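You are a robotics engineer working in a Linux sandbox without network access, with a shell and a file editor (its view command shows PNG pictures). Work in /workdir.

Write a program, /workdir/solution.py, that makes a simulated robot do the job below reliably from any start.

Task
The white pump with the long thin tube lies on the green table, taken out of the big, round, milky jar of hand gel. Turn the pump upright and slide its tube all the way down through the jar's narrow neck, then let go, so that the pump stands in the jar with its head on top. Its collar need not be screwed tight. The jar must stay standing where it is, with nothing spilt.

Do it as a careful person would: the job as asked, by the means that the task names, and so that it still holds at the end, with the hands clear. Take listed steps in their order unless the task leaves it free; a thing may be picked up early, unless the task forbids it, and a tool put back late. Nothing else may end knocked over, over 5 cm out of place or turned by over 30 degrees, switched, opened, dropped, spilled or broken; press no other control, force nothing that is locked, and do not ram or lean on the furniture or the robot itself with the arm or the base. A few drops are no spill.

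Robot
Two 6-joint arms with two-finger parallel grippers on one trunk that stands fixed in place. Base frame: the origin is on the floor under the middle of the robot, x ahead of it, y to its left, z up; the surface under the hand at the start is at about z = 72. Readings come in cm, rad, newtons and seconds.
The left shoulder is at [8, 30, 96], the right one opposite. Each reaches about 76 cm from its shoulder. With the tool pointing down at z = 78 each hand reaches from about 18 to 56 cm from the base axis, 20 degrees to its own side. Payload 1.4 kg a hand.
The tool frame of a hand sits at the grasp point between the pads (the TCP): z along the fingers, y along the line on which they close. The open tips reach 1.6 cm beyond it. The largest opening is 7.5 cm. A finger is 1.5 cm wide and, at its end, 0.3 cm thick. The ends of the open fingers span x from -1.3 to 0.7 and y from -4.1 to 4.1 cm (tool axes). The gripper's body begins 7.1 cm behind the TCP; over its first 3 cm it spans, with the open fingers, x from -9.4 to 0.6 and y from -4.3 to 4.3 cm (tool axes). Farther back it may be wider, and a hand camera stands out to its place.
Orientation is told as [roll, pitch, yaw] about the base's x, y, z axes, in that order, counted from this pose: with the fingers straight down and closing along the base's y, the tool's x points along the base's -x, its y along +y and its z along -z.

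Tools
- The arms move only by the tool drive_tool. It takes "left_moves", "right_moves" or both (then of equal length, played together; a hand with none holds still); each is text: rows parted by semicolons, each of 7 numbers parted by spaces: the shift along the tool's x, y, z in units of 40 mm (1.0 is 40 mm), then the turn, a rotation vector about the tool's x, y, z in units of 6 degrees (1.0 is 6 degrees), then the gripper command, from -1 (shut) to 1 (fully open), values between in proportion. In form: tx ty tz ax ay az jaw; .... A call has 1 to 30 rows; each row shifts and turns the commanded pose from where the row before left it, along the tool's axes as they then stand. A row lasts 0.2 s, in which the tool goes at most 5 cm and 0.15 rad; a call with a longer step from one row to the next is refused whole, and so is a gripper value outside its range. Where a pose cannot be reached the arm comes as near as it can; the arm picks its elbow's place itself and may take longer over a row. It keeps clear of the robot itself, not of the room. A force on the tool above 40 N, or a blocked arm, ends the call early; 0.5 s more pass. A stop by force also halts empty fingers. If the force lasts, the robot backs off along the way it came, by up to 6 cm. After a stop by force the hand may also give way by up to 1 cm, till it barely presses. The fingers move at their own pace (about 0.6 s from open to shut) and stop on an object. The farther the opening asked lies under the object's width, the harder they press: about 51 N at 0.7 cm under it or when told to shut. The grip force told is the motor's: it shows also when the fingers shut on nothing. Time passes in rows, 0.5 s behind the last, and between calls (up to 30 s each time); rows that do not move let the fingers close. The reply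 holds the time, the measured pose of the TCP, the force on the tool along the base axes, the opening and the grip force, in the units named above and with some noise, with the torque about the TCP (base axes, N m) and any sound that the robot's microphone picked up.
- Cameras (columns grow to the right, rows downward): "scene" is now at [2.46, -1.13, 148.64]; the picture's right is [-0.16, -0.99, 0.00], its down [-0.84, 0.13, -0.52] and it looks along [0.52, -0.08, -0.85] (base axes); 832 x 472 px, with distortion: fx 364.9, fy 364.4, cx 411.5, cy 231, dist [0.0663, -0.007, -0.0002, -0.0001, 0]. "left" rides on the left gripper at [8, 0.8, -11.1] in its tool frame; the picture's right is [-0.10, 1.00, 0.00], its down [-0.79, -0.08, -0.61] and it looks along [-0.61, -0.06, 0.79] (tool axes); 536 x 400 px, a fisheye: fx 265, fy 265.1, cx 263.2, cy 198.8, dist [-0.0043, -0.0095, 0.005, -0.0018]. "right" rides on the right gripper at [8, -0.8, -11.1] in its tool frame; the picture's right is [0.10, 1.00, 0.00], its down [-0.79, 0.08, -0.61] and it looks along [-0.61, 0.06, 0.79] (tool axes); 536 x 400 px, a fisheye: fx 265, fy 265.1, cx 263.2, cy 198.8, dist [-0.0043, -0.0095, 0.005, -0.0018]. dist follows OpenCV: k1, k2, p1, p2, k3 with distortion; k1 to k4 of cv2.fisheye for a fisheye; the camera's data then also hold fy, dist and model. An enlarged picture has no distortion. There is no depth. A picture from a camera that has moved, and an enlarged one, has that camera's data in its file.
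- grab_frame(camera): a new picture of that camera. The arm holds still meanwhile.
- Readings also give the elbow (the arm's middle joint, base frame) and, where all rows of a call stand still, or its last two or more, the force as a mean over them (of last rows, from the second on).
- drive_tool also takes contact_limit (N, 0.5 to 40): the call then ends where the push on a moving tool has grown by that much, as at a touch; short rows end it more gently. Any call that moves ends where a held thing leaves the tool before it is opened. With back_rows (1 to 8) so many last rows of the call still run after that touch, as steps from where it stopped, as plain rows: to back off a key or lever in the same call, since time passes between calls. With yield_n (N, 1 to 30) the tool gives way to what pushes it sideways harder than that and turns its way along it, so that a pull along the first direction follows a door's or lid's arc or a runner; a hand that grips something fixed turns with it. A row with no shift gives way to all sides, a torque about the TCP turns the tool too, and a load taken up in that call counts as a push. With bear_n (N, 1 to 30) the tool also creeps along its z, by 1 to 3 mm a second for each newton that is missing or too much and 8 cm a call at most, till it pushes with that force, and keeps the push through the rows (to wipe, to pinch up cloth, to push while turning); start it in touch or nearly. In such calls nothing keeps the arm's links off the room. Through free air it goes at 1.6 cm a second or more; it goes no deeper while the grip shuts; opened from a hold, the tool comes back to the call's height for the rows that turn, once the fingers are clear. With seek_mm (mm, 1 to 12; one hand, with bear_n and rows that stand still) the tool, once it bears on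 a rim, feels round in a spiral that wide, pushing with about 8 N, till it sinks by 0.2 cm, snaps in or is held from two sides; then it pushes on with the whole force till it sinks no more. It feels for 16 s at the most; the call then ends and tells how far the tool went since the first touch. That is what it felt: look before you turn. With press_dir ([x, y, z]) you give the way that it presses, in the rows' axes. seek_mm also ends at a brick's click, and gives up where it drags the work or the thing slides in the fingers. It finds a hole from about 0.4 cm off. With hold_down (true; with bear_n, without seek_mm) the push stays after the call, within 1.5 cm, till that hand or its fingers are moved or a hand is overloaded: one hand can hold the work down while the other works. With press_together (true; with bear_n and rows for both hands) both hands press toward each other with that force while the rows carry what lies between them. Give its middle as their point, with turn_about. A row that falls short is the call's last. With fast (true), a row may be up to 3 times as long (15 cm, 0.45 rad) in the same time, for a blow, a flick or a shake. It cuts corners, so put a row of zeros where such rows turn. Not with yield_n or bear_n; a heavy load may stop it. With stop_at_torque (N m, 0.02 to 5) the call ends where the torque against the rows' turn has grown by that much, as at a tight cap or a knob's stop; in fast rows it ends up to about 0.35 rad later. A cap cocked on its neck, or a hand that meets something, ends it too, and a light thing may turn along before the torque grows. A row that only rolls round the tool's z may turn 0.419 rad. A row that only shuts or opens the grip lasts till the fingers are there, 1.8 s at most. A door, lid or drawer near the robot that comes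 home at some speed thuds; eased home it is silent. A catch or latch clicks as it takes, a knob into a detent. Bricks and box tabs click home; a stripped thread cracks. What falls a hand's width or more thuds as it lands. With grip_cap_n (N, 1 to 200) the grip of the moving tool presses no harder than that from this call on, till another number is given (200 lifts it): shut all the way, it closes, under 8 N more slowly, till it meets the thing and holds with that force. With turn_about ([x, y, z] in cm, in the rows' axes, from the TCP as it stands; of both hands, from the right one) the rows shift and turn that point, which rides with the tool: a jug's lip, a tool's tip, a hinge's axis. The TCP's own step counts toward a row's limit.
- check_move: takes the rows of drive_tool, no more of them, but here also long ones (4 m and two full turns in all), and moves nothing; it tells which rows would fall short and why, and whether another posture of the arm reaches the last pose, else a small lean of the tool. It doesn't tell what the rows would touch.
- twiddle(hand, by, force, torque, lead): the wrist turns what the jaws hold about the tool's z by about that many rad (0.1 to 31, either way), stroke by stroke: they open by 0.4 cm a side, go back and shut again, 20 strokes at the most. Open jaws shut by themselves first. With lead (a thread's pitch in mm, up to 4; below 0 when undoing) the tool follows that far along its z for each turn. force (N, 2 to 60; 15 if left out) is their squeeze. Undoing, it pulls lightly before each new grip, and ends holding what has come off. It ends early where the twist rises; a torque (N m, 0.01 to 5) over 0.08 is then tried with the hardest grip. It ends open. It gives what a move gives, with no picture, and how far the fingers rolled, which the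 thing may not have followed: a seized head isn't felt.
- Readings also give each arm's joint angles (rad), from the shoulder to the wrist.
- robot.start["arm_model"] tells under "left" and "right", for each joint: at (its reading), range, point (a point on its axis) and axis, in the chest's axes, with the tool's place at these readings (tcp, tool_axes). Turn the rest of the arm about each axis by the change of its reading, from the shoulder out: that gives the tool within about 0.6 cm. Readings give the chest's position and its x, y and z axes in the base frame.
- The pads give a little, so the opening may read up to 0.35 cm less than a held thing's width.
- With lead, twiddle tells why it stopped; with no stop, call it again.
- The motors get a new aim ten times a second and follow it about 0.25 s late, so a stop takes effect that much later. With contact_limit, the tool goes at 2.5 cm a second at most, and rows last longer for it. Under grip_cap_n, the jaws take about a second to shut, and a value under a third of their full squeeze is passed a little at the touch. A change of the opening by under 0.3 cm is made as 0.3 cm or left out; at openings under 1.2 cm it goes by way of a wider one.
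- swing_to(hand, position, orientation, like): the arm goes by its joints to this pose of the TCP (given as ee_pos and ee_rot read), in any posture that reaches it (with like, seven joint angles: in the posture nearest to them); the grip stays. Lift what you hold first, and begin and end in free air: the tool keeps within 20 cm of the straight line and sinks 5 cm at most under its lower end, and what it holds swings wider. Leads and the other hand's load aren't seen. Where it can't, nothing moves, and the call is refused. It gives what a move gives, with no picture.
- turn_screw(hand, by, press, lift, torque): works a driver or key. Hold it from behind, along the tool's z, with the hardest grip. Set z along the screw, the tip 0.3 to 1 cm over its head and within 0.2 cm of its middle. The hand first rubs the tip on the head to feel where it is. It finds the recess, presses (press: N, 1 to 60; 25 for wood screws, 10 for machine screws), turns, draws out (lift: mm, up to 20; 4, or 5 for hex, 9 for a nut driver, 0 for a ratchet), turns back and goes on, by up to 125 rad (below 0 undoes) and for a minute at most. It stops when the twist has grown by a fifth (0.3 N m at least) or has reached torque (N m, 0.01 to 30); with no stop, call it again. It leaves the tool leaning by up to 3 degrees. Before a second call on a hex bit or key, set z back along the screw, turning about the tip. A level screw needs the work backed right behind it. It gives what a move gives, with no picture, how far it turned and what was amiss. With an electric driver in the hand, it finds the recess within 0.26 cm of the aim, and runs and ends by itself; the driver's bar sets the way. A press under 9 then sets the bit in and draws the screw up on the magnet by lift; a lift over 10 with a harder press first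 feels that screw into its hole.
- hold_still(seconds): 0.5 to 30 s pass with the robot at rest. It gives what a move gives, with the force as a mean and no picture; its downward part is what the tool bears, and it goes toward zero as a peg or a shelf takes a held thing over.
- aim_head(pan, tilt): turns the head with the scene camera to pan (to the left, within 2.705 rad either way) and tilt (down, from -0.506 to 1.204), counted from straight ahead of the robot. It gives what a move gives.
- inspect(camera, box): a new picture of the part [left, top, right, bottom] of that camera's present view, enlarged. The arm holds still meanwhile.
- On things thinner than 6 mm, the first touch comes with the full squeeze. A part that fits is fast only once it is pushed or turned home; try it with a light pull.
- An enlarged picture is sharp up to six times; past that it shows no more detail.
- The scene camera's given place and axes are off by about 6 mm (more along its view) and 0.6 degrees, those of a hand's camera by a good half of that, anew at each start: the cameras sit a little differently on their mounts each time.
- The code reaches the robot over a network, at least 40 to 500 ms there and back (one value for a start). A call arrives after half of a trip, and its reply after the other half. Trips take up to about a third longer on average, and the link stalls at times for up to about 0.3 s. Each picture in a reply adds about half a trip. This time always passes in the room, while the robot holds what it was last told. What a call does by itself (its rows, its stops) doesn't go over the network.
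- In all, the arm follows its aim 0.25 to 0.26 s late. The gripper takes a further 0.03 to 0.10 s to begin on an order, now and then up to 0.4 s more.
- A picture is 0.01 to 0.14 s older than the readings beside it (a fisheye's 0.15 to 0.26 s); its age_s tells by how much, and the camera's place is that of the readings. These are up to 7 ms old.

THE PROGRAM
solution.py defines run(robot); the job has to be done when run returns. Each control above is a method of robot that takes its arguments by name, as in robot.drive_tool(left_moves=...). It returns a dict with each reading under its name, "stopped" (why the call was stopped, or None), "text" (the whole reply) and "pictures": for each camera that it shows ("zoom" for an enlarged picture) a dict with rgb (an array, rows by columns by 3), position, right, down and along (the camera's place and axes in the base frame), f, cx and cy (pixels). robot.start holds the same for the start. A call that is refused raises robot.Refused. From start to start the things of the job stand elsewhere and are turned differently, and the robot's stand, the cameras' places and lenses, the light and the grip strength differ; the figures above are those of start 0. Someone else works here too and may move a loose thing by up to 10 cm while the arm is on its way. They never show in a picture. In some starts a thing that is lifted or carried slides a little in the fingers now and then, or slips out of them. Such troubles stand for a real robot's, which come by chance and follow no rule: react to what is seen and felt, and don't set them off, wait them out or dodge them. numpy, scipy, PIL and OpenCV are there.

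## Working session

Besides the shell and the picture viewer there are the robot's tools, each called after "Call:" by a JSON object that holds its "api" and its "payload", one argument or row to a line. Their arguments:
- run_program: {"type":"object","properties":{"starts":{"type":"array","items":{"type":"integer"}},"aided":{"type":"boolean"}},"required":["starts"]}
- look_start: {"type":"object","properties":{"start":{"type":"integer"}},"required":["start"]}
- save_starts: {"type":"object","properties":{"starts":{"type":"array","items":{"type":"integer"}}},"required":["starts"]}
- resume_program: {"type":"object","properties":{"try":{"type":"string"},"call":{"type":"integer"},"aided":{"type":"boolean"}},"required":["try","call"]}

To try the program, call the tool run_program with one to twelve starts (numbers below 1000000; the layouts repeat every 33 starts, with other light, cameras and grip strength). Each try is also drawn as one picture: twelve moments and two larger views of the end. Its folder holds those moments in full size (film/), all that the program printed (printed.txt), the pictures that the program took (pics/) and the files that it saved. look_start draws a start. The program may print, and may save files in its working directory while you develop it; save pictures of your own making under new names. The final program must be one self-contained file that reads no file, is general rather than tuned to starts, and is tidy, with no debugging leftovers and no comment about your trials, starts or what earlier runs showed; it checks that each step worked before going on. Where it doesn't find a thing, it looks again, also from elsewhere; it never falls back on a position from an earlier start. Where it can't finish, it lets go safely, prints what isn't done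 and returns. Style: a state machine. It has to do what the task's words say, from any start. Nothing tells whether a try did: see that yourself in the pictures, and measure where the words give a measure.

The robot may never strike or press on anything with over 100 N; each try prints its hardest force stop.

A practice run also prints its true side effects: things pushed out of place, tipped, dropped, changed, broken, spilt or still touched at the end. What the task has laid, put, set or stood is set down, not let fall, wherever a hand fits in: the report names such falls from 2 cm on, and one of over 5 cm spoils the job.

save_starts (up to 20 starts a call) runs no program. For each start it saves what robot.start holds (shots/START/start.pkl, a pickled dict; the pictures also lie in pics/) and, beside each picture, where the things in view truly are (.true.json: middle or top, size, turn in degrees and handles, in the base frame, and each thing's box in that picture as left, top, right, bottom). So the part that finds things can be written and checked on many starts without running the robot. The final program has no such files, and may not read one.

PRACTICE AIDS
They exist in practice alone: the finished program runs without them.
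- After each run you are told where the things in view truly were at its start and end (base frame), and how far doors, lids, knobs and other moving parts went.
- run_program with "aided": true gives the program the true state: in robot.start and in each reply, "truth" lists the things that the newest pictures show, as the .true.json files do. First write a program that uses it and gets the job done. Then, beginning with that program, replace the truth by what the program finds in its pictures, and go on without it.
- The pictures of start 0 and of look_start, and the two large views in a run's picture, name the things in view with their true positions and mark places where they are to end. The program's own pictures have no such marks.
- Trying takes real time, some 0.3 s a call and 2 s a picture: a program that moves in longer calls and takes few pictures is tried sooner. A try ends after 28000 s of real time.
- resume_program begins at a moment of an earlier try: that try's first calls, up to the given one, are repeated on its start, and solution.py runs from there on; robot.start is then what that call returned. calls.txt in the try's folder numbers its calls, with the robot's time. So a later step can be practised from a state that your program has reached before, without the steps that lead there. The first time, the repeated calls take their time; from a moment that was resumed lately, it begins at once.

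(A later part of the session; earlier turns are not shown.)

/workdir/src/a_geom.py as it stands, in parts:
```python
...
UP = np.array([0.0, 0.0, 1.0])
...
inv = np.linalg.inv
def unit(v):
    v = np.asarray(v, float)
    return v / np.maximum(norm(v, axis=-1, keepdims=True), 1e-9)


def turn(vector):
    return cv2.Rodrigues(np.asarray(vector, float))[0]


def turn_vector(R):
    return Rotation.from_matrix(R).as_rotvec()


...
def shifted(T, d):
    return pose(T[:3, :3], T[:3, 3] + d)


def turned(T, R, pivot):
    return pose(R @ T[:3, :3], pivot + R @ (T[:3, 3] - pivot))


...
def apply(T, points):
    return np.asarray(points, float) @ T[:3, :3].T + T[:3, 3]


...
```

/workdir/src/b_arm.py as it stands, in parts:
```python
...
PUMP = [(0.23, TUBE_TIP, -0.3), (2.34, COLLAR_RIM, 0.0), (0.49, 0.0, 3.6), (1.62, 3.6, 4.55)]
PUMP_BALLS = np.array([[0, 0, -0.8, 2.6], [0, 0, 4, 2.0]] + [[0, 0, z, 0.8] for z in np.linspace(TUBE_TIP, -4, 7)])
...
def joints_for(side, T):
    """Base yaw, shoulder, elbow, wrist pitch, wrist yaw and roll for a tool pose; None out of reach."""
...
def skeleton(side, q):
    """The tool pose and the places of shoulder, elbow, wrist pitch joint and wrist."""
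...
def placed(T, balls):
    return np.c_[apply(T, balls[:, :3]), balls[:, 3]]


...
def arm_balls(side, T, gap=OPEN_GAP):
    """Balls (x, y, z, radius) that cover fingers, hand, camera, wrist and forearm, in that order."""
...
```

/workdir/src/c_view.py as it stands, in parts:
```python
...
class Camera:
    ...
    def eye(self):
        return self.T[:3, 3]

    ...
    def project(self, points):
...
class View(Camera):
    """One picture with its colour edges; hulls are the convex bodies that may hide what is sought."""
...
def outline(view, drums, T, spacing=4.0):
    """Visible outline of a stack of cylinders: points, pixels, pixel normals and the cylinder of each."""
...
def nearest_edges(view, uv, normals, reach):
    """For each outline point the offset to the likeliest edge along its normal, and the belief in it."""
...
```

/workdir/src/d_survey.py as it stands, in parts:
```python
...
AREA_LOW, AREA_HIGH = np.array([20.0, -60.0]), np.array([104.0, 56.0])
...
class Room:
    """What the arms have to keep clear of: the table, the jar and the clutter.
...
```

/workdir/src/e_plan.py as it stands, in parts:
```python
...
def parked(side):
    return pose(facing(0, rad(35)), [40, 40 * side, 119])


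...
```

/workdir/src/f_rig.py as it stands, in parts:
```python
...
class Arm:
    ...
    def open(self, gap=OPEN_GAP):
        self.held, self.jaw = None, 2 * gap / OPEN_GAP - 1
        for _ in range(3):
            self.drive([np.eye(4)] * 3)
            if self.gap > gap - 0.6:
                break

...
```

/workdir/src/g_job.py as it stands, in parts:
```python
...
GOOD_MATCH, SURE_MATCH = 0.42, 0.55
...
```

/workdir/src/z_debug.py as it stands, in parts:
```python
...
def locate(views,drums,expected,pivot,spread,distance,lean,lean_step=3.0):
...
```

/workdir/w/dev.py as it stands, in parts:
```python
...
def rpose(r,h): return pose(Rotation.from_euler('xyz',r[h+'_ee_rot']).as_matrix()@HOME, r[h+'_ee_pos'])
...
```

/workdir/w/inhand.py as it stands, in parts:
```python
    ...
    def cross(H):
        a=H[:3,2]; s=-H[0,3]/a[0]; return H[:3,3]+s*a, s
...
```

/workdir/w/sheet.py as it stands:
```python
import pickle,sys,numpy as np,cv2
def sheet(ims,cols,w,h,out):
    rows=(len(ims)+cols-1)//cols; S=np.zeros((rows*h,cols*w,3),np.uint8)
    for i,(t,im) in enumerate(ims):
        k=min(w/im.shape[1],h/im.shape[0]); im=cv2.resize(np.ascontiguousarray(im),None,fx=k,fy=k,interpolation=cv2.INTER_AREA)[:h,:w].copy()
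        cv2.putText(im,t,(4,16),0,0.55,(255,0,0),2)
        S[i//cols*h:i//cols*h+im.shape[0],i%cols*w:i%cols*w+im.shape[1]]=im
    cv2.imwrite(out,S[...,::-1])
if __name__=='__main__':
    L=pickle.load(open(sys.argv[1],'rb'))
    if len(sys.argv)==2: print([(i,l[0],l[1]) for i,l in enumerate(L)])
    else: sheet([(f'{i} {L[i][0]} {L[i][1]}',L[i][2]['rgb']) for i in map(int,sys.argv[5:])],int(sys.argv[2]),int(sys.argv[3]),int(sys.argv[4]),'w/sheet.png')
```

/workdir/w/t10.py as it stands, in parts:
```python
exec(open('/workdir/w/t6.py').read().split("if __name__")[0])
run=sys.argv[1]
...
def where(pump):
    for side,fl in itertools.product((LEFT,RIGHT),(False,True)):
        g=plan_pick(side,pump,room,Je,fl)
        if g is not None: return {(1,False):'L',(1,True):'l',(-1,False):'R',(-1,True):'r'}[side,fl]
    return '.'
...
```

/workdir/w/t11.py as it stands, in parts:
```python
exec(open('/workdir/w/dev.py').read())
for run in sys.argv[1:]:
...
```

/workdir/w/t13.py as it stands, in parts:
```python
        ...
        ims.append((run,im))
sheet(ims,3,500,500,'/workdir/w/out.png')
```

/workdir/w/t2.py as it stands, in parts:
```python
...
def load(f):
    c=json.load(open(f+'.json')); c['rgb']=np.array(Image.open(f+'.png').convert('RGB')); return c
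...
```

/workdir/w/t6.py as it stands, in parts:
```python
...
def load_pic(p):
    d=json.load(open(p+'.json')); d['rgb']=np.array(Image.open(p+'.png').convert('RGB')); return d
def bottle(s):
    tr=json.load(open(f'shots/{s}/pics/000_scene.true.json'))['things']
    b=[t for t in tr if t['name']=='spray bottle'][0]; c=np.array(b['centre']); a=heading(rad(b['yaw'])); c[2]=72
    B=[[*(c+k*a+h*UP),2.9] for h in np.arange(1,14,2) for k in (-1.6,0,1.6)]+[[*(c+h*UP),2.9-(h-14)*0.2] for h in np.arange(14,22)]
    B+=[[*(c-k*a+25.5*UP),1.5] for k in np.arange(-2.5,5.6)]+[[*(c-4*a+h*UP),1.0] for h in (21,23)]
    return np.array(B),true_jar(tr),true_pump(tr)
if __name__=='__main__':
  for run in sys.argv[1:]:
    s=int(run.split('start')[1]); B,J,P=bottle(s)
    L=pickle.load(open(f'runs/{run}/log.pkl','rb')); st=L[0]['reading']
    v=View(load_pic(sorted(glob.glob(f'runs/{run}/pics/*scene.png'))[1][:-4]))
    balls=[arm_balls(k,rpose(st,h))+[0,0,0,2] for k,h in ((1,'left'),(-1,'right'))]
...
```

View /workdir/start0/pics/000_scene.png

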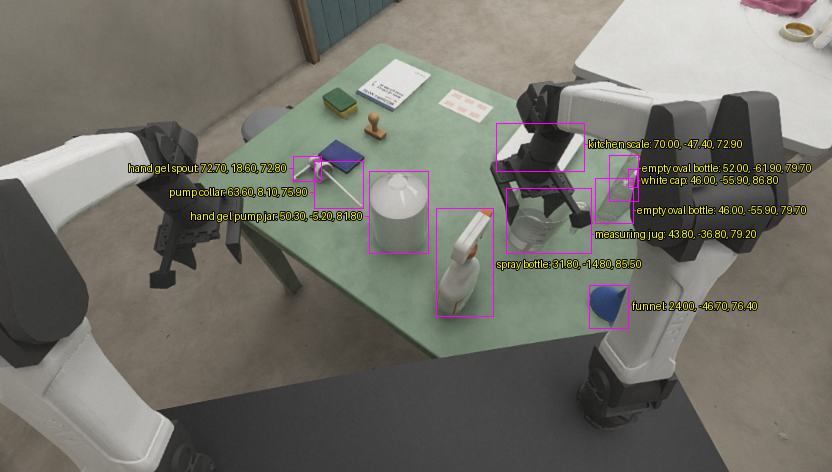

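```bash
cd /workdir && cat w/dev.py; cat > w/t12.py <<'P'
exec(open('/workdir/w/t6.py').read().split("if __name__")[0])
import matplotlib; matplotlib.use('Agg'); import matplotlib.pyplot as plt
def offline(run):
    s=int(run.split('start')[1])%33; B,J,P=bottle(s)
    L=pickle.load(open(f'runs/{run}/log.pkl','rb')); st=L[0]['reading']
    v=View(load_pic(sorted(glob.glob(f'runs/{run}/pics/*scene.png'))[1][:-4]))
    Je=L[1]['jar']
    known=[placed(Je,np.array([[0,0,h,7.5] for h in (1,5,10,15)])),placed(P,PUMP_BALLS+[0,0,0,1.2])]
    for k,h in ((1,'left'),(-1,'right')):
        shoulder, elbow = skeleton(k, joints_for(k, parked(k)))[1][:2]
        known+=[arm_balls(k,rpose(st,h))+[0,0,0,2],np.c_[np.linspace(shoulder - 8 * UP, elbow, 8), np.full(8, 7.5)]]
    return s,v,Je,P,np.vstack(known)
if __name__=='__main__':
    runs=sys.argv[1:]
    fig,ax=plt.subplots(len(runs),2,figsize=(16,5*len(runs)),squeeze=False)
    for a,run in zip(ax,runs):
        s,v,Je,P,known=offline(run); room=Room(v,known)
        a[0].imshow(v.rgb.astype(np.uint8))
        H=(room.fields[0]<0.5).sum(2); G=(room.fields[1]<0.5).sum(2)
        a[1].imshow(np.where(H>0,H,G*0.3)[::-1,::-1],extent=[AREA_HIGH[1],AREA_LOW[1],AREA_LOW[0],AREA_HIGH[0]],vmax=28)
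        a[1].contour(np.arange(AREA_LOW[1],AREA_HIGH[1]),np.arange(AREA_LOW[0],AREA_HIGH[0]),room.edge_distance,[0.5],colors='w')
        for t in json.load(open(f'shots/{s}/pics/000_scene.true.json'))['things']:
            if 'size' in t and 'cap' not in t['name']: a[1].add_patch(plt.Circle(t['centre'][1::-1],min(t['size'][:2])/2,fill=False,color='r'))
    plt.tight_layout(); plt.savefig('w/out.png',dpi=80)
P
python3 w/t12.py 023_start12 023_start16 024_start3
```

```text
import glob,pickle,sys,json,time
exec(''.join(open(f).read() for f in sorted(glob.glob('/workdir/src/[a-y]_*.py'))))
np.set_printoptions(precision=2,suppress=True,linewidth=170)
sys.path.insert(0,'/workdir/w')
from sheet import sheet
def true_pump(tr):
    d={t['name']:t for t in tr}
    if 'pump collar' not in d: return None
    c=np.array(d['pump collar']['centre'])
    if 'hand gel spout' in d: a=unit(np.array(d['hand gel spout']['pivot'])-c)
    elif 'hand gel pump' in d: a=unit(np.array(d['hand gel pump']['centre'])-c)
    else: return None
    return axis_pose(c+9.7*a,a)
def true_jar(tr):
    d={t['name']:t for t in tr}
    if 'hand gel pump jar' in d: c=d['hand gel pump jar']['centre']; return pose(np.eye(3),[c[0],c[1],72])
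def overlay(view,items,k=1,crop=None):
    im=cv2.resize(view.rgb.astype(np.uint8),None,fx=k,fy=k,interpolation=cv2.INTER_CUBIC)
    alluv=[]
    for drums,T,col in items:
        if T is None: continue
        _,uv,n,_=outline(view,drums,T); alluv.append(uv)
        for u,v in (uv+0.5)*k-0.5: cv2.circle(im,(int(round(u)),int(round(v))),1 if k>1.5 else 0,col,-1)
    if crop is not None:
        uv=np.vstack(alluv)
        if len(uv):
            a=np.maximum((uv.min(0)-crop)*k,0).astype(int); b=((uv.max(0)+crop)*k).astype(int); im=im[a[1]:b[1],a[0]:b[0]]
    return im
def rpose(r,h): return pose(Rotation.from_euler('xyz',r[h+'_ee_rot']).as_matrix()@HOME, r[h+'_ee_pos'])
def hulls_of(r): return [p for h in ('left','right') for p in hand_hulls(rpose(r,h),r[h+'_finger_gap'])]
def hand_from_hull(H,Rread):
    n=H[:,:3]; ax=[]; off=[]
    for k in range(3):
        i=np.argmax(n@Rread[:,k]); ax.append(n[i]); off.append(-H[i,3]-(1.0,5.0,-7.1)[k])
    R=np.array(ax).T
    return pose(R,R@np.array(off))Traceback (most recent call last):
  File "/workdir/w/t12.py", line 2, in <module>
    import matplotlib; matplotlib.use('Agg'); import matplotlib.pyplot as plt
    ^^^^^^^^^^^^^^^^^
ModuleNotFoundError: No module named 'matplotlib'
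```

```bash
cd /workdir && python3 - <<'P'
s=open('w/t12.py').read()
s=s.replace("import matplotlib; matplotlib.use('Agg'); import matplotlib.pyplot as plt\n","")
s=s.split("if __name__=='__main__':")[0]+'''
def mapim(room,s,k=5):
    H=(room.fields[0]<0.5).sum(2); G=(room.fields[1]<0.5).sum(2)
    im=np.zeros(H.shape+(3,),np.uint8); im[room.edge_distance>0]=(0,70,0); im[G>0]=(0,90,160)
    im[H>0]=np.clip(60+7*H[H>0,None],0,255)
    im=cv2.resize(im[::-1,::-1],None,fx=k,fy=k,interpolation=cv2.INTER_NEAREST)
    for t in json.load(open(f'shots/{s}/pics/000_scene.true.json'))['things']:
        if 'size' in t and 'cap' not in t['name']: cv2.circle(im,(int((AREA_HIGH[1]-t['centre'][1])*k),int((AREA_HIGH[0]-t['centre'][0])*k)),int(min(t['size'][:2])/2*k),(255,0,0),1)
    return im
if __name__=='__main__':
    rows=[]
    for run in sys.argv[1:]:
        s,v,Je,P,known=offline(run); room=Room(v,known)
        m=mapim(room,s); a=v.rgb.astype(np.uint8); h=max(len(a),len(m))
        rows.append(np.hstack([np.pad(x,((0,h-len(x)),(0,0),(0,0))) for x in (a,m)]))
    Image.fromarray(np.vstack(rows)).save('w/out.png')
'''
open('w/t12.py','w').write(s)
P
python3 w/t12.py 023_start12 023_start16 024_start3
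```

```text
(no output)
```

View /workdir/w/out.png

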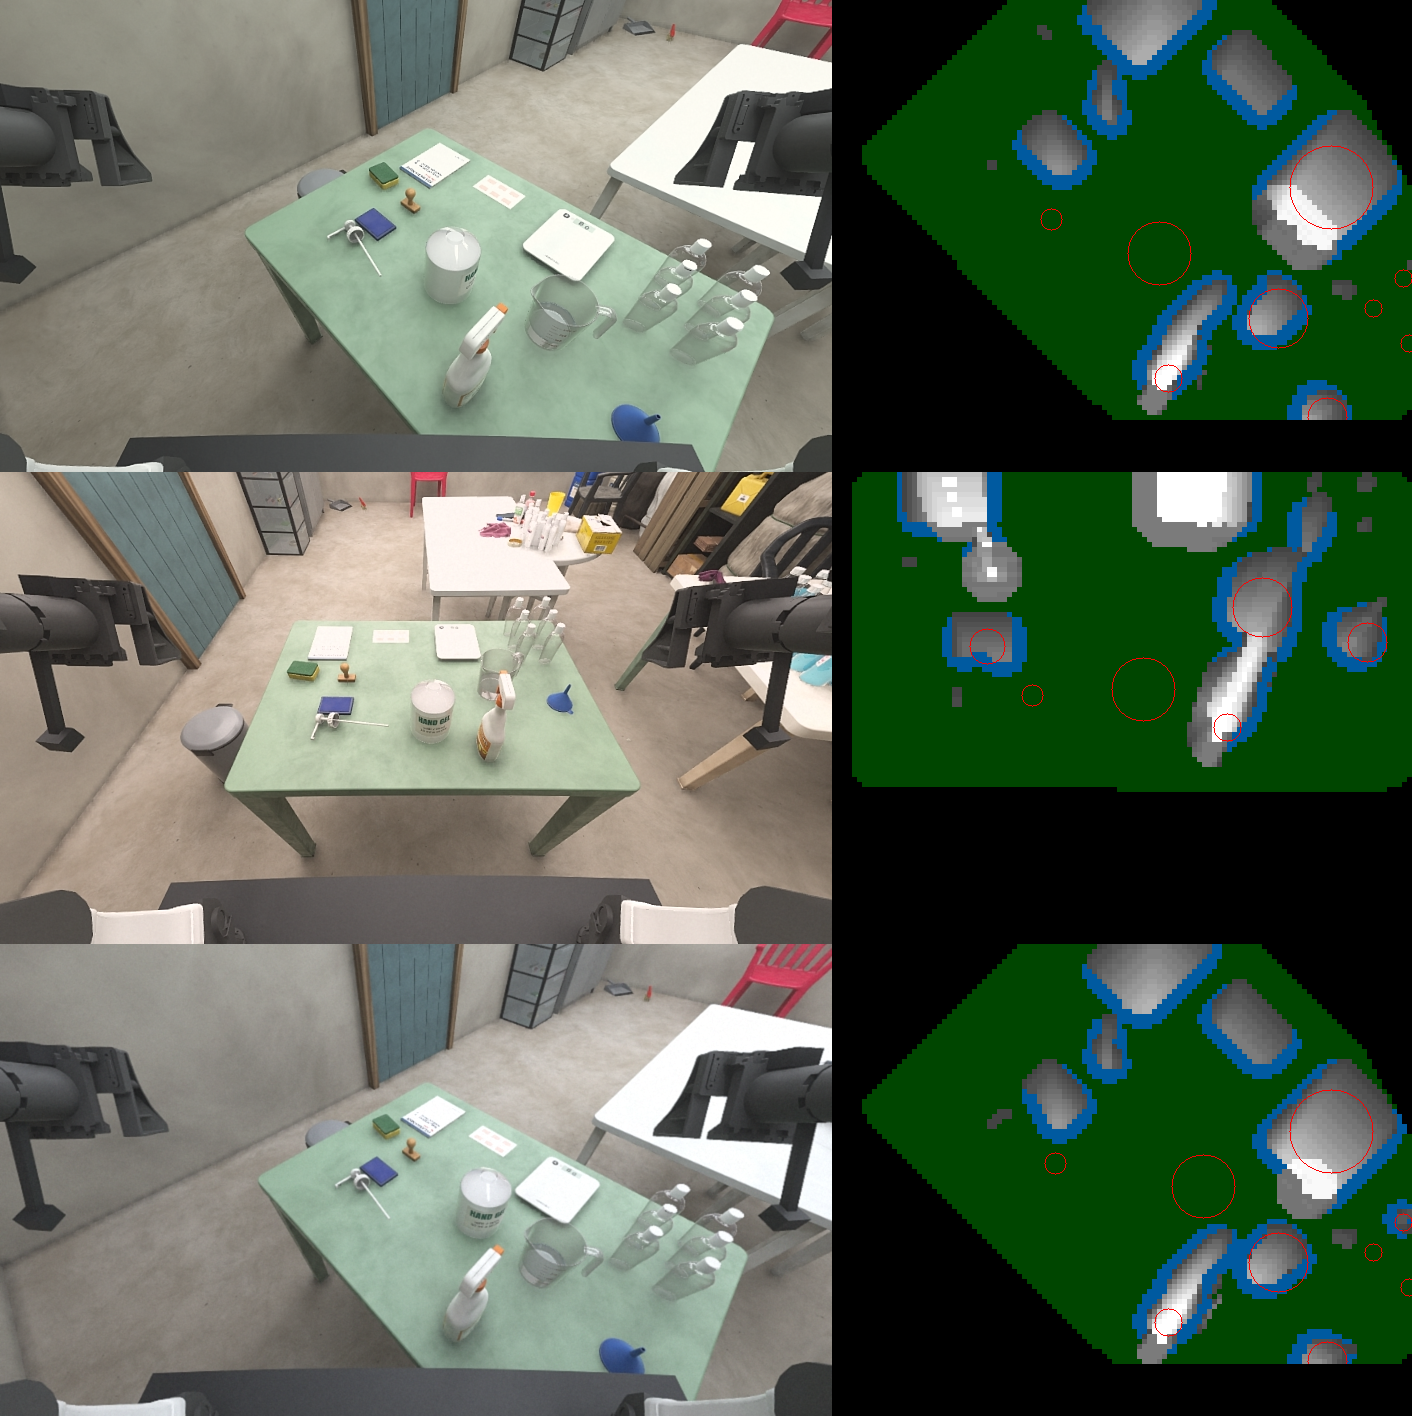

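```bash
cd /workdir && du -sh runs/0{19,20,21,23,24,25}_*/log.pkl | tr '\n' ' '; echo; grep -c ERR runs/0{18,19,20,21,23,24,25}_*/dbg.txt | tr '\n' ' '; echo; grep -E "STATE|see_over_jar|RESULT" runs/025_start5/dbg.txt | cut -c1-200 | head -60
```

```text
25M	runs/019_start0/log.pkl 24M	runs/019_start19/log.pkl 29M	runs/019_start2/log.pkl 29M	runs/019_start3/log.pkl 23M	runs/019_start4/log.pkl 25M	runs/019_start5/log.pkl 23M	runs/019_start7/log.pkl 25M	runs/019_start8/log.pkl 23M	runs/020_start42/log.pkl 24M	runs/020_start44/log.pkl 23M	runs/020_start45/log.pkl 23M	runs/020_start46/log.pkl 23M	runs/020_start47/log.pkl 23M	runs/020_start50/log.pkl 27M	runs/020_start56/log.pkl 23M	runs/020_start57/log.pkl 23M	runs/020_start58/log.pkl 23M	runs/020_start59/log.pkl 25M	runs/020_start60/log.pkl 24M	runs/020_start65/log.pkl 70M	runs/021_start0/log.pkl 27M	runs/021_start2/log.pkl 6.5M	runs/021_start4/log.pkl 27M	runs/021_start5/log.pkl 32M	runs/021_start7/log.pkl 45M	runs/021_start8/log.pkl 30M	runs/023_start0/log.pkl 29M	runs/023_start1/log.pkl 28M	runs/023_start10/log.pkl 24M	runs/023_start11/log.pkl 6.0M	runs/023_start12/log.pkl 3.6M	runs/023_start13/log.pkl 17M	runs/023_start14/log.pkl 33M	runs/023_start15/log.pkl 17M	runs/023_start16/log.pkl 66M	runs/023_start3/log.pkl 28M	runs/023_start6/log.pkl 23M	runs/023_start9/log.pkl 136M	runs/024_start2/log.pkl 124M	runs/024_start29/log.pkl 162M	runs/024_start3/log.pkl 136M	runs/024_start5/log.pkl 106M	runs/025_start2/log.pkl 106M	runs/025_start29/log.pkl 106M	runs/025_start5/log.pkl 
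runs/018_start10/dbg.txt:8 runs/018_start15/dbg.txt:8 runs/018_start18/dbg.txt:9 runs/018_start19/dbg.txt:0 runs/018_start20/dbg.txt:8 runs/018_start29/dbg.txt:11 runs/018_start30/dbg.txt:8 runs/018_start8/dbg.txt:10 runs/019_start0/dbg.txt:9 runs/019_start19/dbg.txt:8 runs/019_start2/dbg.txt:11 runs/019_start3/dbg.txt:11 runs/019_start4/dbg.txt:8 runs/019_start5/dbg.txt:9 runs/019_start7/dbg.txt:8 runs/019_start8/dbg.txt:9 runs/020_start42/dbg.txt:8 runs/020_start44/dbg.txt:8 runs/020_start45/dbg.txt:8 runs/020_start46/dbg.txt:8 runs/020_start47/dbg.txt:8 runs/020_start50/dbg.txt:8 runs/020_start56/dbg.txt:9 runs/020_start57/dbg.txt:8 runs/020_start58/dbg.txt:8 runs/020_start59/dbg.txt:8 runs/020_start60/dbg.txt:9 runs/020_start65/dbg.txt:8 runs/021_start0/dbg.txt:29 runs/021_start2/dbg.txt:8 runs/021_start4/dbg.txt:0 runs/021_start5/dbg.txt:8 runs/021_start7/dbg.txt:9 runs/021_start8/dbg.txt:18 runs/023_start0/dbg.txt:10 runs/023_start1/dbg.txt:8 runs/023_start10/dbg.txt:9 runs/023_start11/dbg.txt:8 runs/023_start12/dbg.txt:0 runs/023_start13/dbg.txt:0 runs/023_start14/dbg.txt:5 runs/023_start15/dbg.txt:12 runs/023_start16/dbg.txt:0 runs/023_start3/dbg.txt:26 runs/023_start6/dbg.txt:7 runs/023_start9/dbg.txt:8 runs/024_start2/dbg.txt:65 runs/024_start29/dbg.txt:59 runs/024_start3/dbg.txt:59 runs/024_start5/dbg.txt:64 runs/025_start2/dbg.txt:50 runs/025_start29/dbg.txt:50 runs/025_start5/dbg.txt:50 
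STATE survey t 0.0 call 0 gaps 7.5 7.5
STATE pick t 10.1 call 8 gaps 7.5 7.5
STATE offer t 29.6 call 18 gaps 0.34 7.5
STATE take t 40.9 call 22 gaps 0.34 7.5
STATE hover t 53.1 call 33 gaps 4.51 4.58
STATE aim t 62.0 call 38 gaps 7.5 4.58
  14 c40 see_over_jar P m=0.66 d=[ 0.87 -1.03 -1.43] 2.1deg per [0.67 0.6 ] head 0.17 rel [ 0.87 -1.04 40.69] [0.04 0.01] ERR [ 0.25 -0.16 -0.9 ] [ 0.01 -0.01] 0.8s
  17 c44 see_over_jar P m=0.73 d=[ 0.07 -0.25 -0.05] 0.3deg per [0.77 0.65] head 0.19 rel [ 0.03 -0.21 40.57] [-0.01  0.01] ERR [ 0.27 -0.16 -0.83] [ 0.01 -0.01] 0.5s
STATE lower t 65.8 call 44 gaps 7.5 4.58
  20 c47 see_over_jar P m=0.75 d=[-0.06  0.04  0.22] 0.2deg per [0.76 0.68] head 0.14 rel [-0.06  0.12 36.3 ] [-0.01  0.  ] ERR [ 0.18 -0.12 -0.6 ] [ 0.01 -0.01] 0.3s
  23 c51 see_over_jar P m=0.69 d=[-0.12  0.06  0.14] 0.4deg per [0.76 0.6 ] head 0.20 rel [-0.12  0.15 29.84] [-0.01 -0.01] ERR [ 0.22 -0.13 -0.46] [ 0.01 -0.01] 0.5s
  26 c55 see_over_jar P m=0.66 d=[ 0.02 -0.04  0.07] 1.6deg per [0.52 0.63] head 0.22 rel [ 0.02 -0.   24.15] [ 0.01 -0.03] ERR [ 0.19 -0.25 -0.45] [ 0.02 -0.04] 0.4s
STATE seat t 77.1 call 55 gaps 7.5 4.58
  29 c59 see_over_jar P m=0.66 d=[ 0.07 -0.15  0.07] 0.2deg per [0.6 0.6] head 0.28 rel [ 0.82  0.28 23.02] [0.18 0.14] ERR [ 0.15 -0.26 -0.31] [ 0.02 -0.03] 0.3s
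  32 c78 see_over_jar P m=0.63 d=[ 0.04 -0.1   0.02] 1.4deg per [0.   0.63] head 0.38 rel [ 0.09 -0.2  20.26] [ 0.02 -0.03] ERR [ 0.09 -0.17 -0.34] [ 0.02 -0.04] 0.3s
RESULT A proud -0.34 true -0.00 aside 0 drag 0.42 drift [-0.4  -0.11] gap 4.56 
  35 c86 see_over_jar P m=0.52 d=[0.2  0.09 0.  ] 0.6deg per [0.55 0.47] head 0.28 rel [-0.55  0.34 22.47] [ 0.12 -0.07] ERR [ 0.14 -0.06 -0.36] [ 0.02 -0.02] 0.3s
STATE seat t 103.6 call 86 gaps 7.5 4.56
  38 c90 see_over_jar P m=0.67 d=[-0.08  0.05  0.  ] 0.4deg per [0.57 0.64] head 0.33 rel [ 0.7   0.75 23.5 ] [0.17 0.13] ERR [ 0.13 -0.16 -0.35] [ 0.01 -0.03] 0.3s
  41 c109 see_over_jar P m=0.61 d=[-0.07 -0.14  0.05] 1.7deg per [0.   0.61] head 0.38 rel [ 0.13 -0.22 20.28] [ 0.01 -0.02] ERR [ 0.13 -0.22 -0.32] [ 0.01 -0.02] 0.3s
RESULT B proud -0.32 true 0.00 aside 0 drag 0.69 drift [-1.11 -0.23] gap 4.56 
  44 c117 see_over_jar P m=0.52 d=[ 0.13  0.13 -0.06] 3.4deg per [0.49 0.48] head 0.23 rel [ 0.31  0.26 21.64] [ 0.06 -0.1 ] ERR [ 0.14 -0.11 -0.42] [ 0.02 -0.02] 0.6s
STATE seat t 129.8 call 117 gaps 7.5 4.56
  47 c121 see_over_jar P m=0.57 d=[ 0.01 -0.   -0.02] 1.0deg per [0.44 0.56] head 0.29 rel [ 0.96  0.67 23.52] [0.16 0.13] ERR [ 0.13 -0.24 -0.45] [ 0.01 -0.02] 0.6s
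  50 c140 see_over_jar P m=0.59 d=[-0.13 -0.09 -0.  ] 1.0deg per [0.   0.59] head 0.37 rel [ 0.22 -0.34 20.2 ] [ 0.   -0.01] ERR [ 0.22 -0.41 -0.4 ] [ 0.   -0.02] 0.4s
RESULT C proud -0.40 true -0.00 aside 0 drag 0.80 drift [-2.56 -0.7 ] gap 4.54  the force on the tool passed its limit 
  53 c144 see_over_jar P m=0.62 d=[ 0.09  0.12 -0.1 ] 1.2deg per [0.32 0.61] head 0.33 rel [ 0.3  -0.13 21.86] [ 0.01 -0.02] ERR [ 0.2  -0.13 -0.44] [ 0.01 -0.02] 0.3s
STATE seat t 154.0 call 144 gaps 7.5 4.54
  56 c148 see_over_jar P m=0.60 d=[ 0.1  -0.03  0.05] 0.7deg per [0.45 0.6 ] head 0.31 rel [ 0.91  0.59 23.63] [0.17 0.12] ERR [ 0.23 -0.25 -0.43] [ 0.   -0.03] 0.4s
  59 c167 see_over_jar P m=0.47 d=[-0.05 -0.02  0.  ] 0.6deg per [0.07 0.47] head 0.33 rel [-0.41  0.21 21.15] [ 0.04 -0.01] ERR [ 0.27 -0.25 -0.44] [ 0.02 -0.04] 0.5s
RESULT A proud 0.55 true 0.99 aside 0 drag 0.34 drift [-2.98 -0.95] gap 4.54 
  62 c171 see_over_jar P m=0.56 d=[ 0.05 -0.02 -0.01] 0.9deg per [0.48 0.52] head 0.29 rel [-0.78  0.28 22.96] [0.09 0.01] ERR [ 0.24 -0.18 -0.42] [ 0.03 -0.03] 0.5s
STATE seat t 177.2 call 171 gaps 7.5 4.54
  65 c175 see_over_jar P m=0.59 d=[ 0.04 -0.01  0.03] 0.6deg per [0.46 0.57] head 0.32 rel [ 0.85  0.69 23.43] [0.17 0.13] ERR [ 0.32 -0.28 -0.43] [ 0.02 -0.03] 0.4s
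  68 c194 see_over_jar P m=0.46 d=[-0.05 -0.03 -0.05] 0.8deg per [0.23 0.45] head 0.36 rel [-0.53  0.22 21.31] [0.05 0.  ] ERR [ 0.36 -0.24 -0.48] [ 0.03 -0.03] 0.5s
RESULT B proud 0.71 true 1.19 aside 0 drag 0.38 drift [-3.28 -1.18] gap 4.54 
  71 c197 see_over_jar P m=0.56 d=[ 0.01 -0.01 -0.03] 0.4deg per [0.47 0.52] head 0.34 rel [-0.56  0.19 22.38] [0.07 0.  ] ERR [ 0.31 -0.24 -0.5 ] [ 0.03 -0.04] 0.7s
STATE seat t 199.7 call 197 gaps 7.5 4.54
  74 c201 see_over_jar P m=0.58 d=[ 0.08  0.02 -0.05] 0.2deg per [0.46 0.57] head 0.29 rel [ 0.97  0.64 23.65] [0.17 0.13] ERR [ 0.3  -0.39 -0.6 ] [ 0.03 -0.05] 0.4s
  77 c220 see_over_jar P m=0.48 d=[-0.02 -0.08  0.01] 0.6deg per [0.06 0.48] head 0.37 rel [-0.48 -0.08 21.11] [0.07 0.01] ERR [ 0.24 -0.25 -0.57] [ 0.04 -0.05] 0.4s
RESULT C proud 0.51 true 1.08 aside 0 drag 0.44 drift [-3.71 -1.28] gap 4.54 
  80 c224 see_over_jar P m=0.57 d=[ 0.08 -0.11 -0.12] 0.9deg per [0.41 0.55] head 0.31 rel [-0.74 -0.22 22.44] [0.09 0.03] ERR [ 0.38 -0.42 -0.61] [ 0.03 -0.05] 0.3s
STATE seat t 223.6 call 224 gaps 7.5 4.54
  83 c228 see_over_jar P m=0.53 d=[0.08 0.06 0.02] 0.5deg per [0.36 0.55] head 0.28 rel [ 0.62  0.73 23.21] [0.2  0.13] ERR [ 0.34 -0.52 -0.62] [ 0.04 -0.04] 0.4s
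  86 c247 see_over_jar P m=0.49 d=[-0.15  0.01 -0.14] 0.8deg per [0.   0.49] head 0.38 rel [-0.29 -0.04 20.94] [ 0.03 -0.01] ERR [ 0.42 -0.47 -0.75] [ 0.05 -0.05] 0.4s
RESULT A proud 0.34 true 1.09 aside 0 drag 0.01 drift [-3.72 -1.3 ] gap 4.54 
  89 c250 see_over_jar P m=0.58 d=[-0.03  0.11 -0.01] 0.7deg per [0.43 0.55] head 0.33 rel [-0.34  0.02 22.17] [ 0.05 -0.01] ERR [ 0.36 -0.38 -0.62] [ 0.05 -0.06] 0.5s
STATE seat t 245.3 call 250 gaps 7.5 4.54
  92 c254 see_over_jar P m=0.60 d=[ 0.09 -0.01  0.11] 0.3deg per [0.47 0.59] head 0.32 rel [ 0.97  0.61 23.41] [0.17 0.13] ERR [ 0.36 -0.42 -0.62] [ 0.05 -0.07] 0.5s
  95 c273 see_over_jar P m=0.51 d=[-0.02 -0.1   0.04] 0.4deg per [0.02 0.51] head 0.37 rel [-0.63 -0.13 21.06] [0.05 0.02] ERR [ 0.4  -0.42 -0.61] [ 0.04 -0.06] 0.5s
RESULT B proud 0.46 true 1.07 aside 0 drag 0.23 drift [-3.95 -1.35] gap 4.54 
  98 c276 see_over_jar P m=0.60 d=[ 0.03 -0.02 -0.05] 0.0deg per [0.34 0.6 ] head 0.36 rel [-0.85 -0.12 22.25] [0.08 0.03] ERR [ 0.39 -0.37 -0.61] [ 0.04 -0.06] 0.5s
STATE seat t 267.9 call 276 gaps 7.5 4.54
  101 c280 see_over_jar P m=0.57 d=[ 0.14 -0.03 -0.04] 0.5deg per [0.38 0.58] head 0.28 rel [ 0.53  0.67 22.95] [0.2  0.13] ERR [ 0.52 -0.69 -0.75] [ 0.05 -0.06] 0.5s
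  104 c299 see_over_jar P m=0.51 d=[-0.13 -0.01 -0.13] 0.7deg per [0.   0.52] head 0.37 rel [-0.48 -0.09 21.25] [ 0.02 -0.01] ERR [ 0.53 -0.66 -0.74] [ 0.04 -0.06] 0.5s
RESULT C proud 0.65 true 1.38 aside 0 drag 0.02 drift [-3.95 -1.33] gap 4.54 
  107 c302 see_over_jar P m=0.57 d=[-0.05  0.19  0.06] 1.1deg per [0.4  0.55] head 0.29 rel [-0.48  0.01 22.49] [ 0.05 -0.01] ERR [ 0.49 -0.54 -0.69] [ 0.06 -0.08] 0.7s
STATE seat t 290.6 call 302 gaps 7.5 4.54
  110 c306 see_over_jar P m=0.62 d=[ 0.09 -0.08  0.05] 0.9deg per [0.56 0.58] head 0.30 rel [ 0.98  0.5  23.51] [0.17 0.14] ERR [ 0.36 -0.58 -0.69] [ 0.04 -0.07] 0.5s
  113 c325 see_over_jar P m=0.49 d=[-0.01 -0.07  0.01] 0.4deg per [0.   0.49] head 0.33 rel [-0.86 -0.07 20.98] [0.03 0.01] ERR [ 0.31 -0.47 -0.68] [ 0.03 -0.07] 0.3s
```

```bash
cd /workdir && cat > w/replay.py <<'P'
exec(open('/workdir/w/dev.py').read())
from multiprocessing import Pool
def mkview(d):
    v=View(d,d['hulls']); return v
def refine_v(views, drums, start, expected, pivot, spread, reaches=(3, 3, 2, 2, 1.5, 1.5, 1.2, 1.2)):
    T, stiffness = start, np.diag(1 / np.asarray(spread, float) ** 2)
    anchor = apply(inv(expected), pivot)
    for reach in reaches:
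        centre = apply(T, anchor)
        H = stiffness.copy()
        g = -stiffness @ np.r_[centre - pivot, turn_vector(T[:3, :3] @ expected[:3, :3].T)]
        for view in views:
            points, uv, normals, parts = outline(view, drums, T)
            if len(points) < 10:
                continue
            offset, belief = nearest_edges(view, uv, normals, reach)
            pull = np.stack([((view.project(points + 0.01 * e) - uv) * normals).sum(1) / 0.01 for e in np.eye(3)], 1)
            J = np.c_[pull, np.cross(points - centre, pull), offset]
            weight = belief / (1.5 * reach) ** 2 * OPT.get('w',1)
            outward = unit(apply(inv(T), points) * [1, 1, 0]) @ T[:3, :3].T
            cols=[0.08*(pull * outward).sum(1) * (np.array(drums)[parts, 0] < 0.3)]
            if len(views)>1:
                if OPT.get('ray'): cols.append(OPT['ray']*pull@unit(centre-view.eye))
                if OPT.get('swell'): cols.append(OPT['swell']*(pull * outward).sum(1)* (np.array(drums)[parts, 0] > 0.3))
                if OPT.get('side'): cols+=[OPT['side']*pull[:,k] for k in range(3)]
            N=np.array(cols).T
            C=J.T@(N*weight[:,None])
            normal = J.T @ (J * weight[:, None]) - C@np.linalg.solve(N.T@(N*weight[:,None])+np.eye(N.shape[1]),C.T)
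            H += normal[:6, :6]
            g += normal[:6, 6]
        step = np.linalg.solve(H, g)
        T = shifted(turned(T, turn(step[3:]), centre), step[:3])
    return T
refine=refine_v
OPT={}
def replay(args):
    global OPT
    run,opts=args
    L=[e for e in pickle.load(open(f'runs/{run}/log.pkl','rb')) if e['who']=='see_over_jar'][:NMAX]
    for e in L: e['V']=[mkview(d) for d in e['views']]
    res=[]
    for OPT in opts:
        corr=np.eye(4); out=[]
        for e in L:
            E,piv,spread,dist,lean,ls=e['args']
            if spread[0]>0.5: corr=np.eye(4)
            else: spread=(OPT.get('s',0.2),)*3+(OPT.get('r',0.03),)*3
            E2=E@corr
            T,m=locate(e['V'],PUMP,E2,E2[:3,3],spread,dist,lean,ls)
            if m>GOOD_MATCH: corr=inv(e['T'] if e['m']>GOOD_MATCH else E)@T
            if e['tp'] is not None and e['tj'] is not None and e['state']=='seat':
                out.append(np.r_[T[:3,3]-e['jar'][:3,3]-e['tp'][:3,3]+e['tj'],(T-e['tp'])[:2,2],m])
        res.append(np.array(out))
    return run,res
NMAX=14
if __name__=='__main__':
    opts=eval(sys.argv[1]); runs=[os.path.basename(p) for a in sys.argv[2:] for p in sorted(glob.glob(f'runs/{a}*'))] if (os:=__import__('os')) else 0
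    allr=[[] for _ in opts]
    with Pool(2) as p:
        for run,res in p.imap(replay,[(r,opts) for r in runs]):
            if not len(res[0]): continue
            print(run.ljust(12),' | '.join('%5.2f %5.2f %5.2f'%tuple(r[:2].mean(0)[:3]) for r in res),flush=True)
            for a,r in zip(allr,res): a.append(r[:2].mean(0))
    for o,a in zip(opts,allr):
        a=np.array(a); print(o,'mean',a.mean(0),'sd',a.std(0),'max',np.abs(a).max(0))
P
export OMP_NUM_THREADS=1 OPENBLAS_NUM_THREADS=1; sed -i 's/^NMAX=14/NMAX=7/' w/replay.py; time python3 w/replay.py "[{},{'ray':2.0},{'swell':0.05}]" 018 019 020 021 023 024 025
```

```text
018_start10  -0.14 -0.10 -0.00 | -0.14 -0.09 -0.00 | -0.15 -0.08  0.00
018_start15   0.12 -0.06  0.03 |  0.14 -0.08 -0.02 |  0.13 -0.06  0.02
018_start18   0.06 -0.04  0.02 |  0.07 -0.06  0.01 |  0.06 -0.05  0.02
018_start20   0.22 -0.03 -0.09 |  0.22 -0.04 -0.10 |  0.21 -0.02 -0.08
018_start29   0.21 -0.01 -0.22 |  0.17  0.02 -0.20 |  0.18  0.03 -0.17
018_start30   0.02  0.03 -0.23 | -0.02  0.06 -0.27 |  0.01  0.04 -0.23
018_start8    0.01  0.02 -0.06 |  0.09 -0.11 -0.19 |  0.07 -0.05 -0.12
019_start0   -0.04  0.12 -0.09 | -0.02  0.08 -0.13 | -0.03  0.12 -0.09
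019_start19  -0.03 -0.10 -0.13 | -0.00 -0.15 -0.15 |  0.01 -0.15 -0.16
019_start2   -0.01 -0.06 -0.32 | -0.02 -0.06 -0.32 | -0.00 -0.08 -0.34
019_start3    0.03 -0.01  0.15 |  0.02  0.01  0.16 |  0.01  0.01  0.17
019_start4    0.04 -0.12  0.05 |  0.04 -0.14  0.05 |  0.05 -0.14  0.06
019_start5    0.08 -0.22 -0.40 |  0.07 -0.24 -0.41 |  0.09 -0.20 -0.39
019_start7   -0.08  0.03 -0.02 | -0.08  0.01 -0.05 | -0.09  0.03 -0.01
019_start8   -0.02 -0.04 -0.21 |  0.01 -0.01 -0.19 |  0.00 -0.00 -0.23
020_start42   0.03 -0.08  0.14 |  0.02 -0.09  0.13 |  0.03 -0.09  0.15
020_start44  -0.06  0.10  0.12 | -0.07  0.11  0.12 | -0.05  0.11  0.16
020_start45   0.05 -0.08 -0.06 |  0.06 -0.10 -0.07 |  0.07 -0.10 -0.07
020_start46   0.02 -0.03  0.12 |  0.01 -0.02  0.11 |  0.01 -0.02  0.12
020_start47   0.01 -0.10 -0.31 |  0.01 -0.09 -0.28 | -0.00 -0.08 -0.31
020_start50  -0.01 -0.04  0.00 |  0.00 -0.12 -0.14 |  0.01 -0.07 -0.01
020_start56   0.03 -0.14 -0.16 |  0.05 -0.16 -0.18 |  0.04 -0.12 -0.17
020_start57  -0.08  0.02 -0.26 | -0.02 -0.07 -0.28 | -0.07  0.01 -0.27
020_start58   0.01 -0.05  0.17 |  0.01 -0.06  0.17 |  0.02 -0.06  0.18
020_start59  -0.14 -0.03 -0.19 | -0.13 -0.03 -0.19 | -0.13 -0.04 -0.20
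020_start60  -0.00 -0.03  0.15 | -0.00 -0.03  0.14 | -0.01 -0.03  0.15
020_start65  -0.04 -0.00 -0.07 | -0.06  0.01 -0.10 | -0.04 -0.00 -0.07
021_start0    0.12 -0.16 -0.21 |  0.09 -0.15 -0.23 |  0.12 -0.17 -0.21
021_start2    0.03 -0.10 -0.08 |  0.04 -0.12 -0.13 |  0.03 -0.10 -0.07
021_start5   -0.00 -0.10 -0.45 |  0.03 -0.10 -0.43 |  0.02 -0.08 -0.48
021_start7    0.02  0.08  0.09 |  0.03  0.08  0.08 |  0.02  0.10  0.09
021_start8    0.09 -0.14 -0.21 |  0.05 -0.07 -0.13 |  0.05 -0.05 -0.12
023_start0   -0.07  0.22 -0.14 | -0.07  0.19 -0.16 | -0.08  0.22 -0.14
023_start1   -0.16  0.10 -0.14 | -0.17  0.12 -0.11 | -0.15  0.11 -0.16
023_start10  -0.41  0.16  0.01 | -0.43  0.20  0.06 | -0.42  0.19  0.05
023_start11   0.20 -0.13 -0.10 |  0.19 -0.13 -0.11 |  0.20 -0.14 -0.10
023_start3    0.06 -0.23 -0.16 |  0.06 -0.26 -0.17 |  0.05 -0.26 -0.16
023_start6   -0.06  0.02 -0.09 | -0.07 -0.02 -0.12 | -0.07 -0.02 -0.10
023_start9    0.08 -0.07  0.13 |  0.07 -0.09  0.11 |  0.08 -0.07  0.14
024_start2    0.14 -0.17 -0.31 |  0.15 -0.19 -0.34 |  0.14 -0.17 -0.29
024_start29   0.09  0.07  0.03 |  0.10  0.03 -0.01 |  0.09  0.07  0.02
024_start5    0.05 -0.10  0.09 |  0.05 -0.10  0.10 |  0.05 -0.10  0.10
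025_start2    0.14 -0.13 -0.19 |  0.14 -0.15 -0.24 |  0.14 -0.14 -0.18
025_start29  -0.01  0.21  0.13 | -0.02  0.22  0.13 | -0.01  0.22  0.13
025_start5    0.12 -0.22 -0.32 |  0.11 -0.17 -0.30 |  0.15 -0.17 -0.33
{} mean [ 0.02 -0.04 -0.08  0.   -0.    0.59] sd [0.11 0.1  0.16 0.01 0.02 0.05] max [0.41 0.23 0.45 0.03 0.07 0.7 ]
{'ray': 2.0} mean [ 0.02 -0.05 -0.1   0.   -0.    0.58] sd [0.11 0.11 0.16 0.01 0.02 0.04] max [0.43 0.26 0.43 0.04 0.07 0.7 ]
{'swell': 0.05} mean [ 0.02 -0.04 -0.08  0.   -0.    0.58] sd [0.11 0.11 0.16 0.01 0.02 0.04] max [0.42 0.26 0.48 0.04 0.07 0.7 ]
real	4m43.080s
user	8m49.173s
sys	0m22.152s
```

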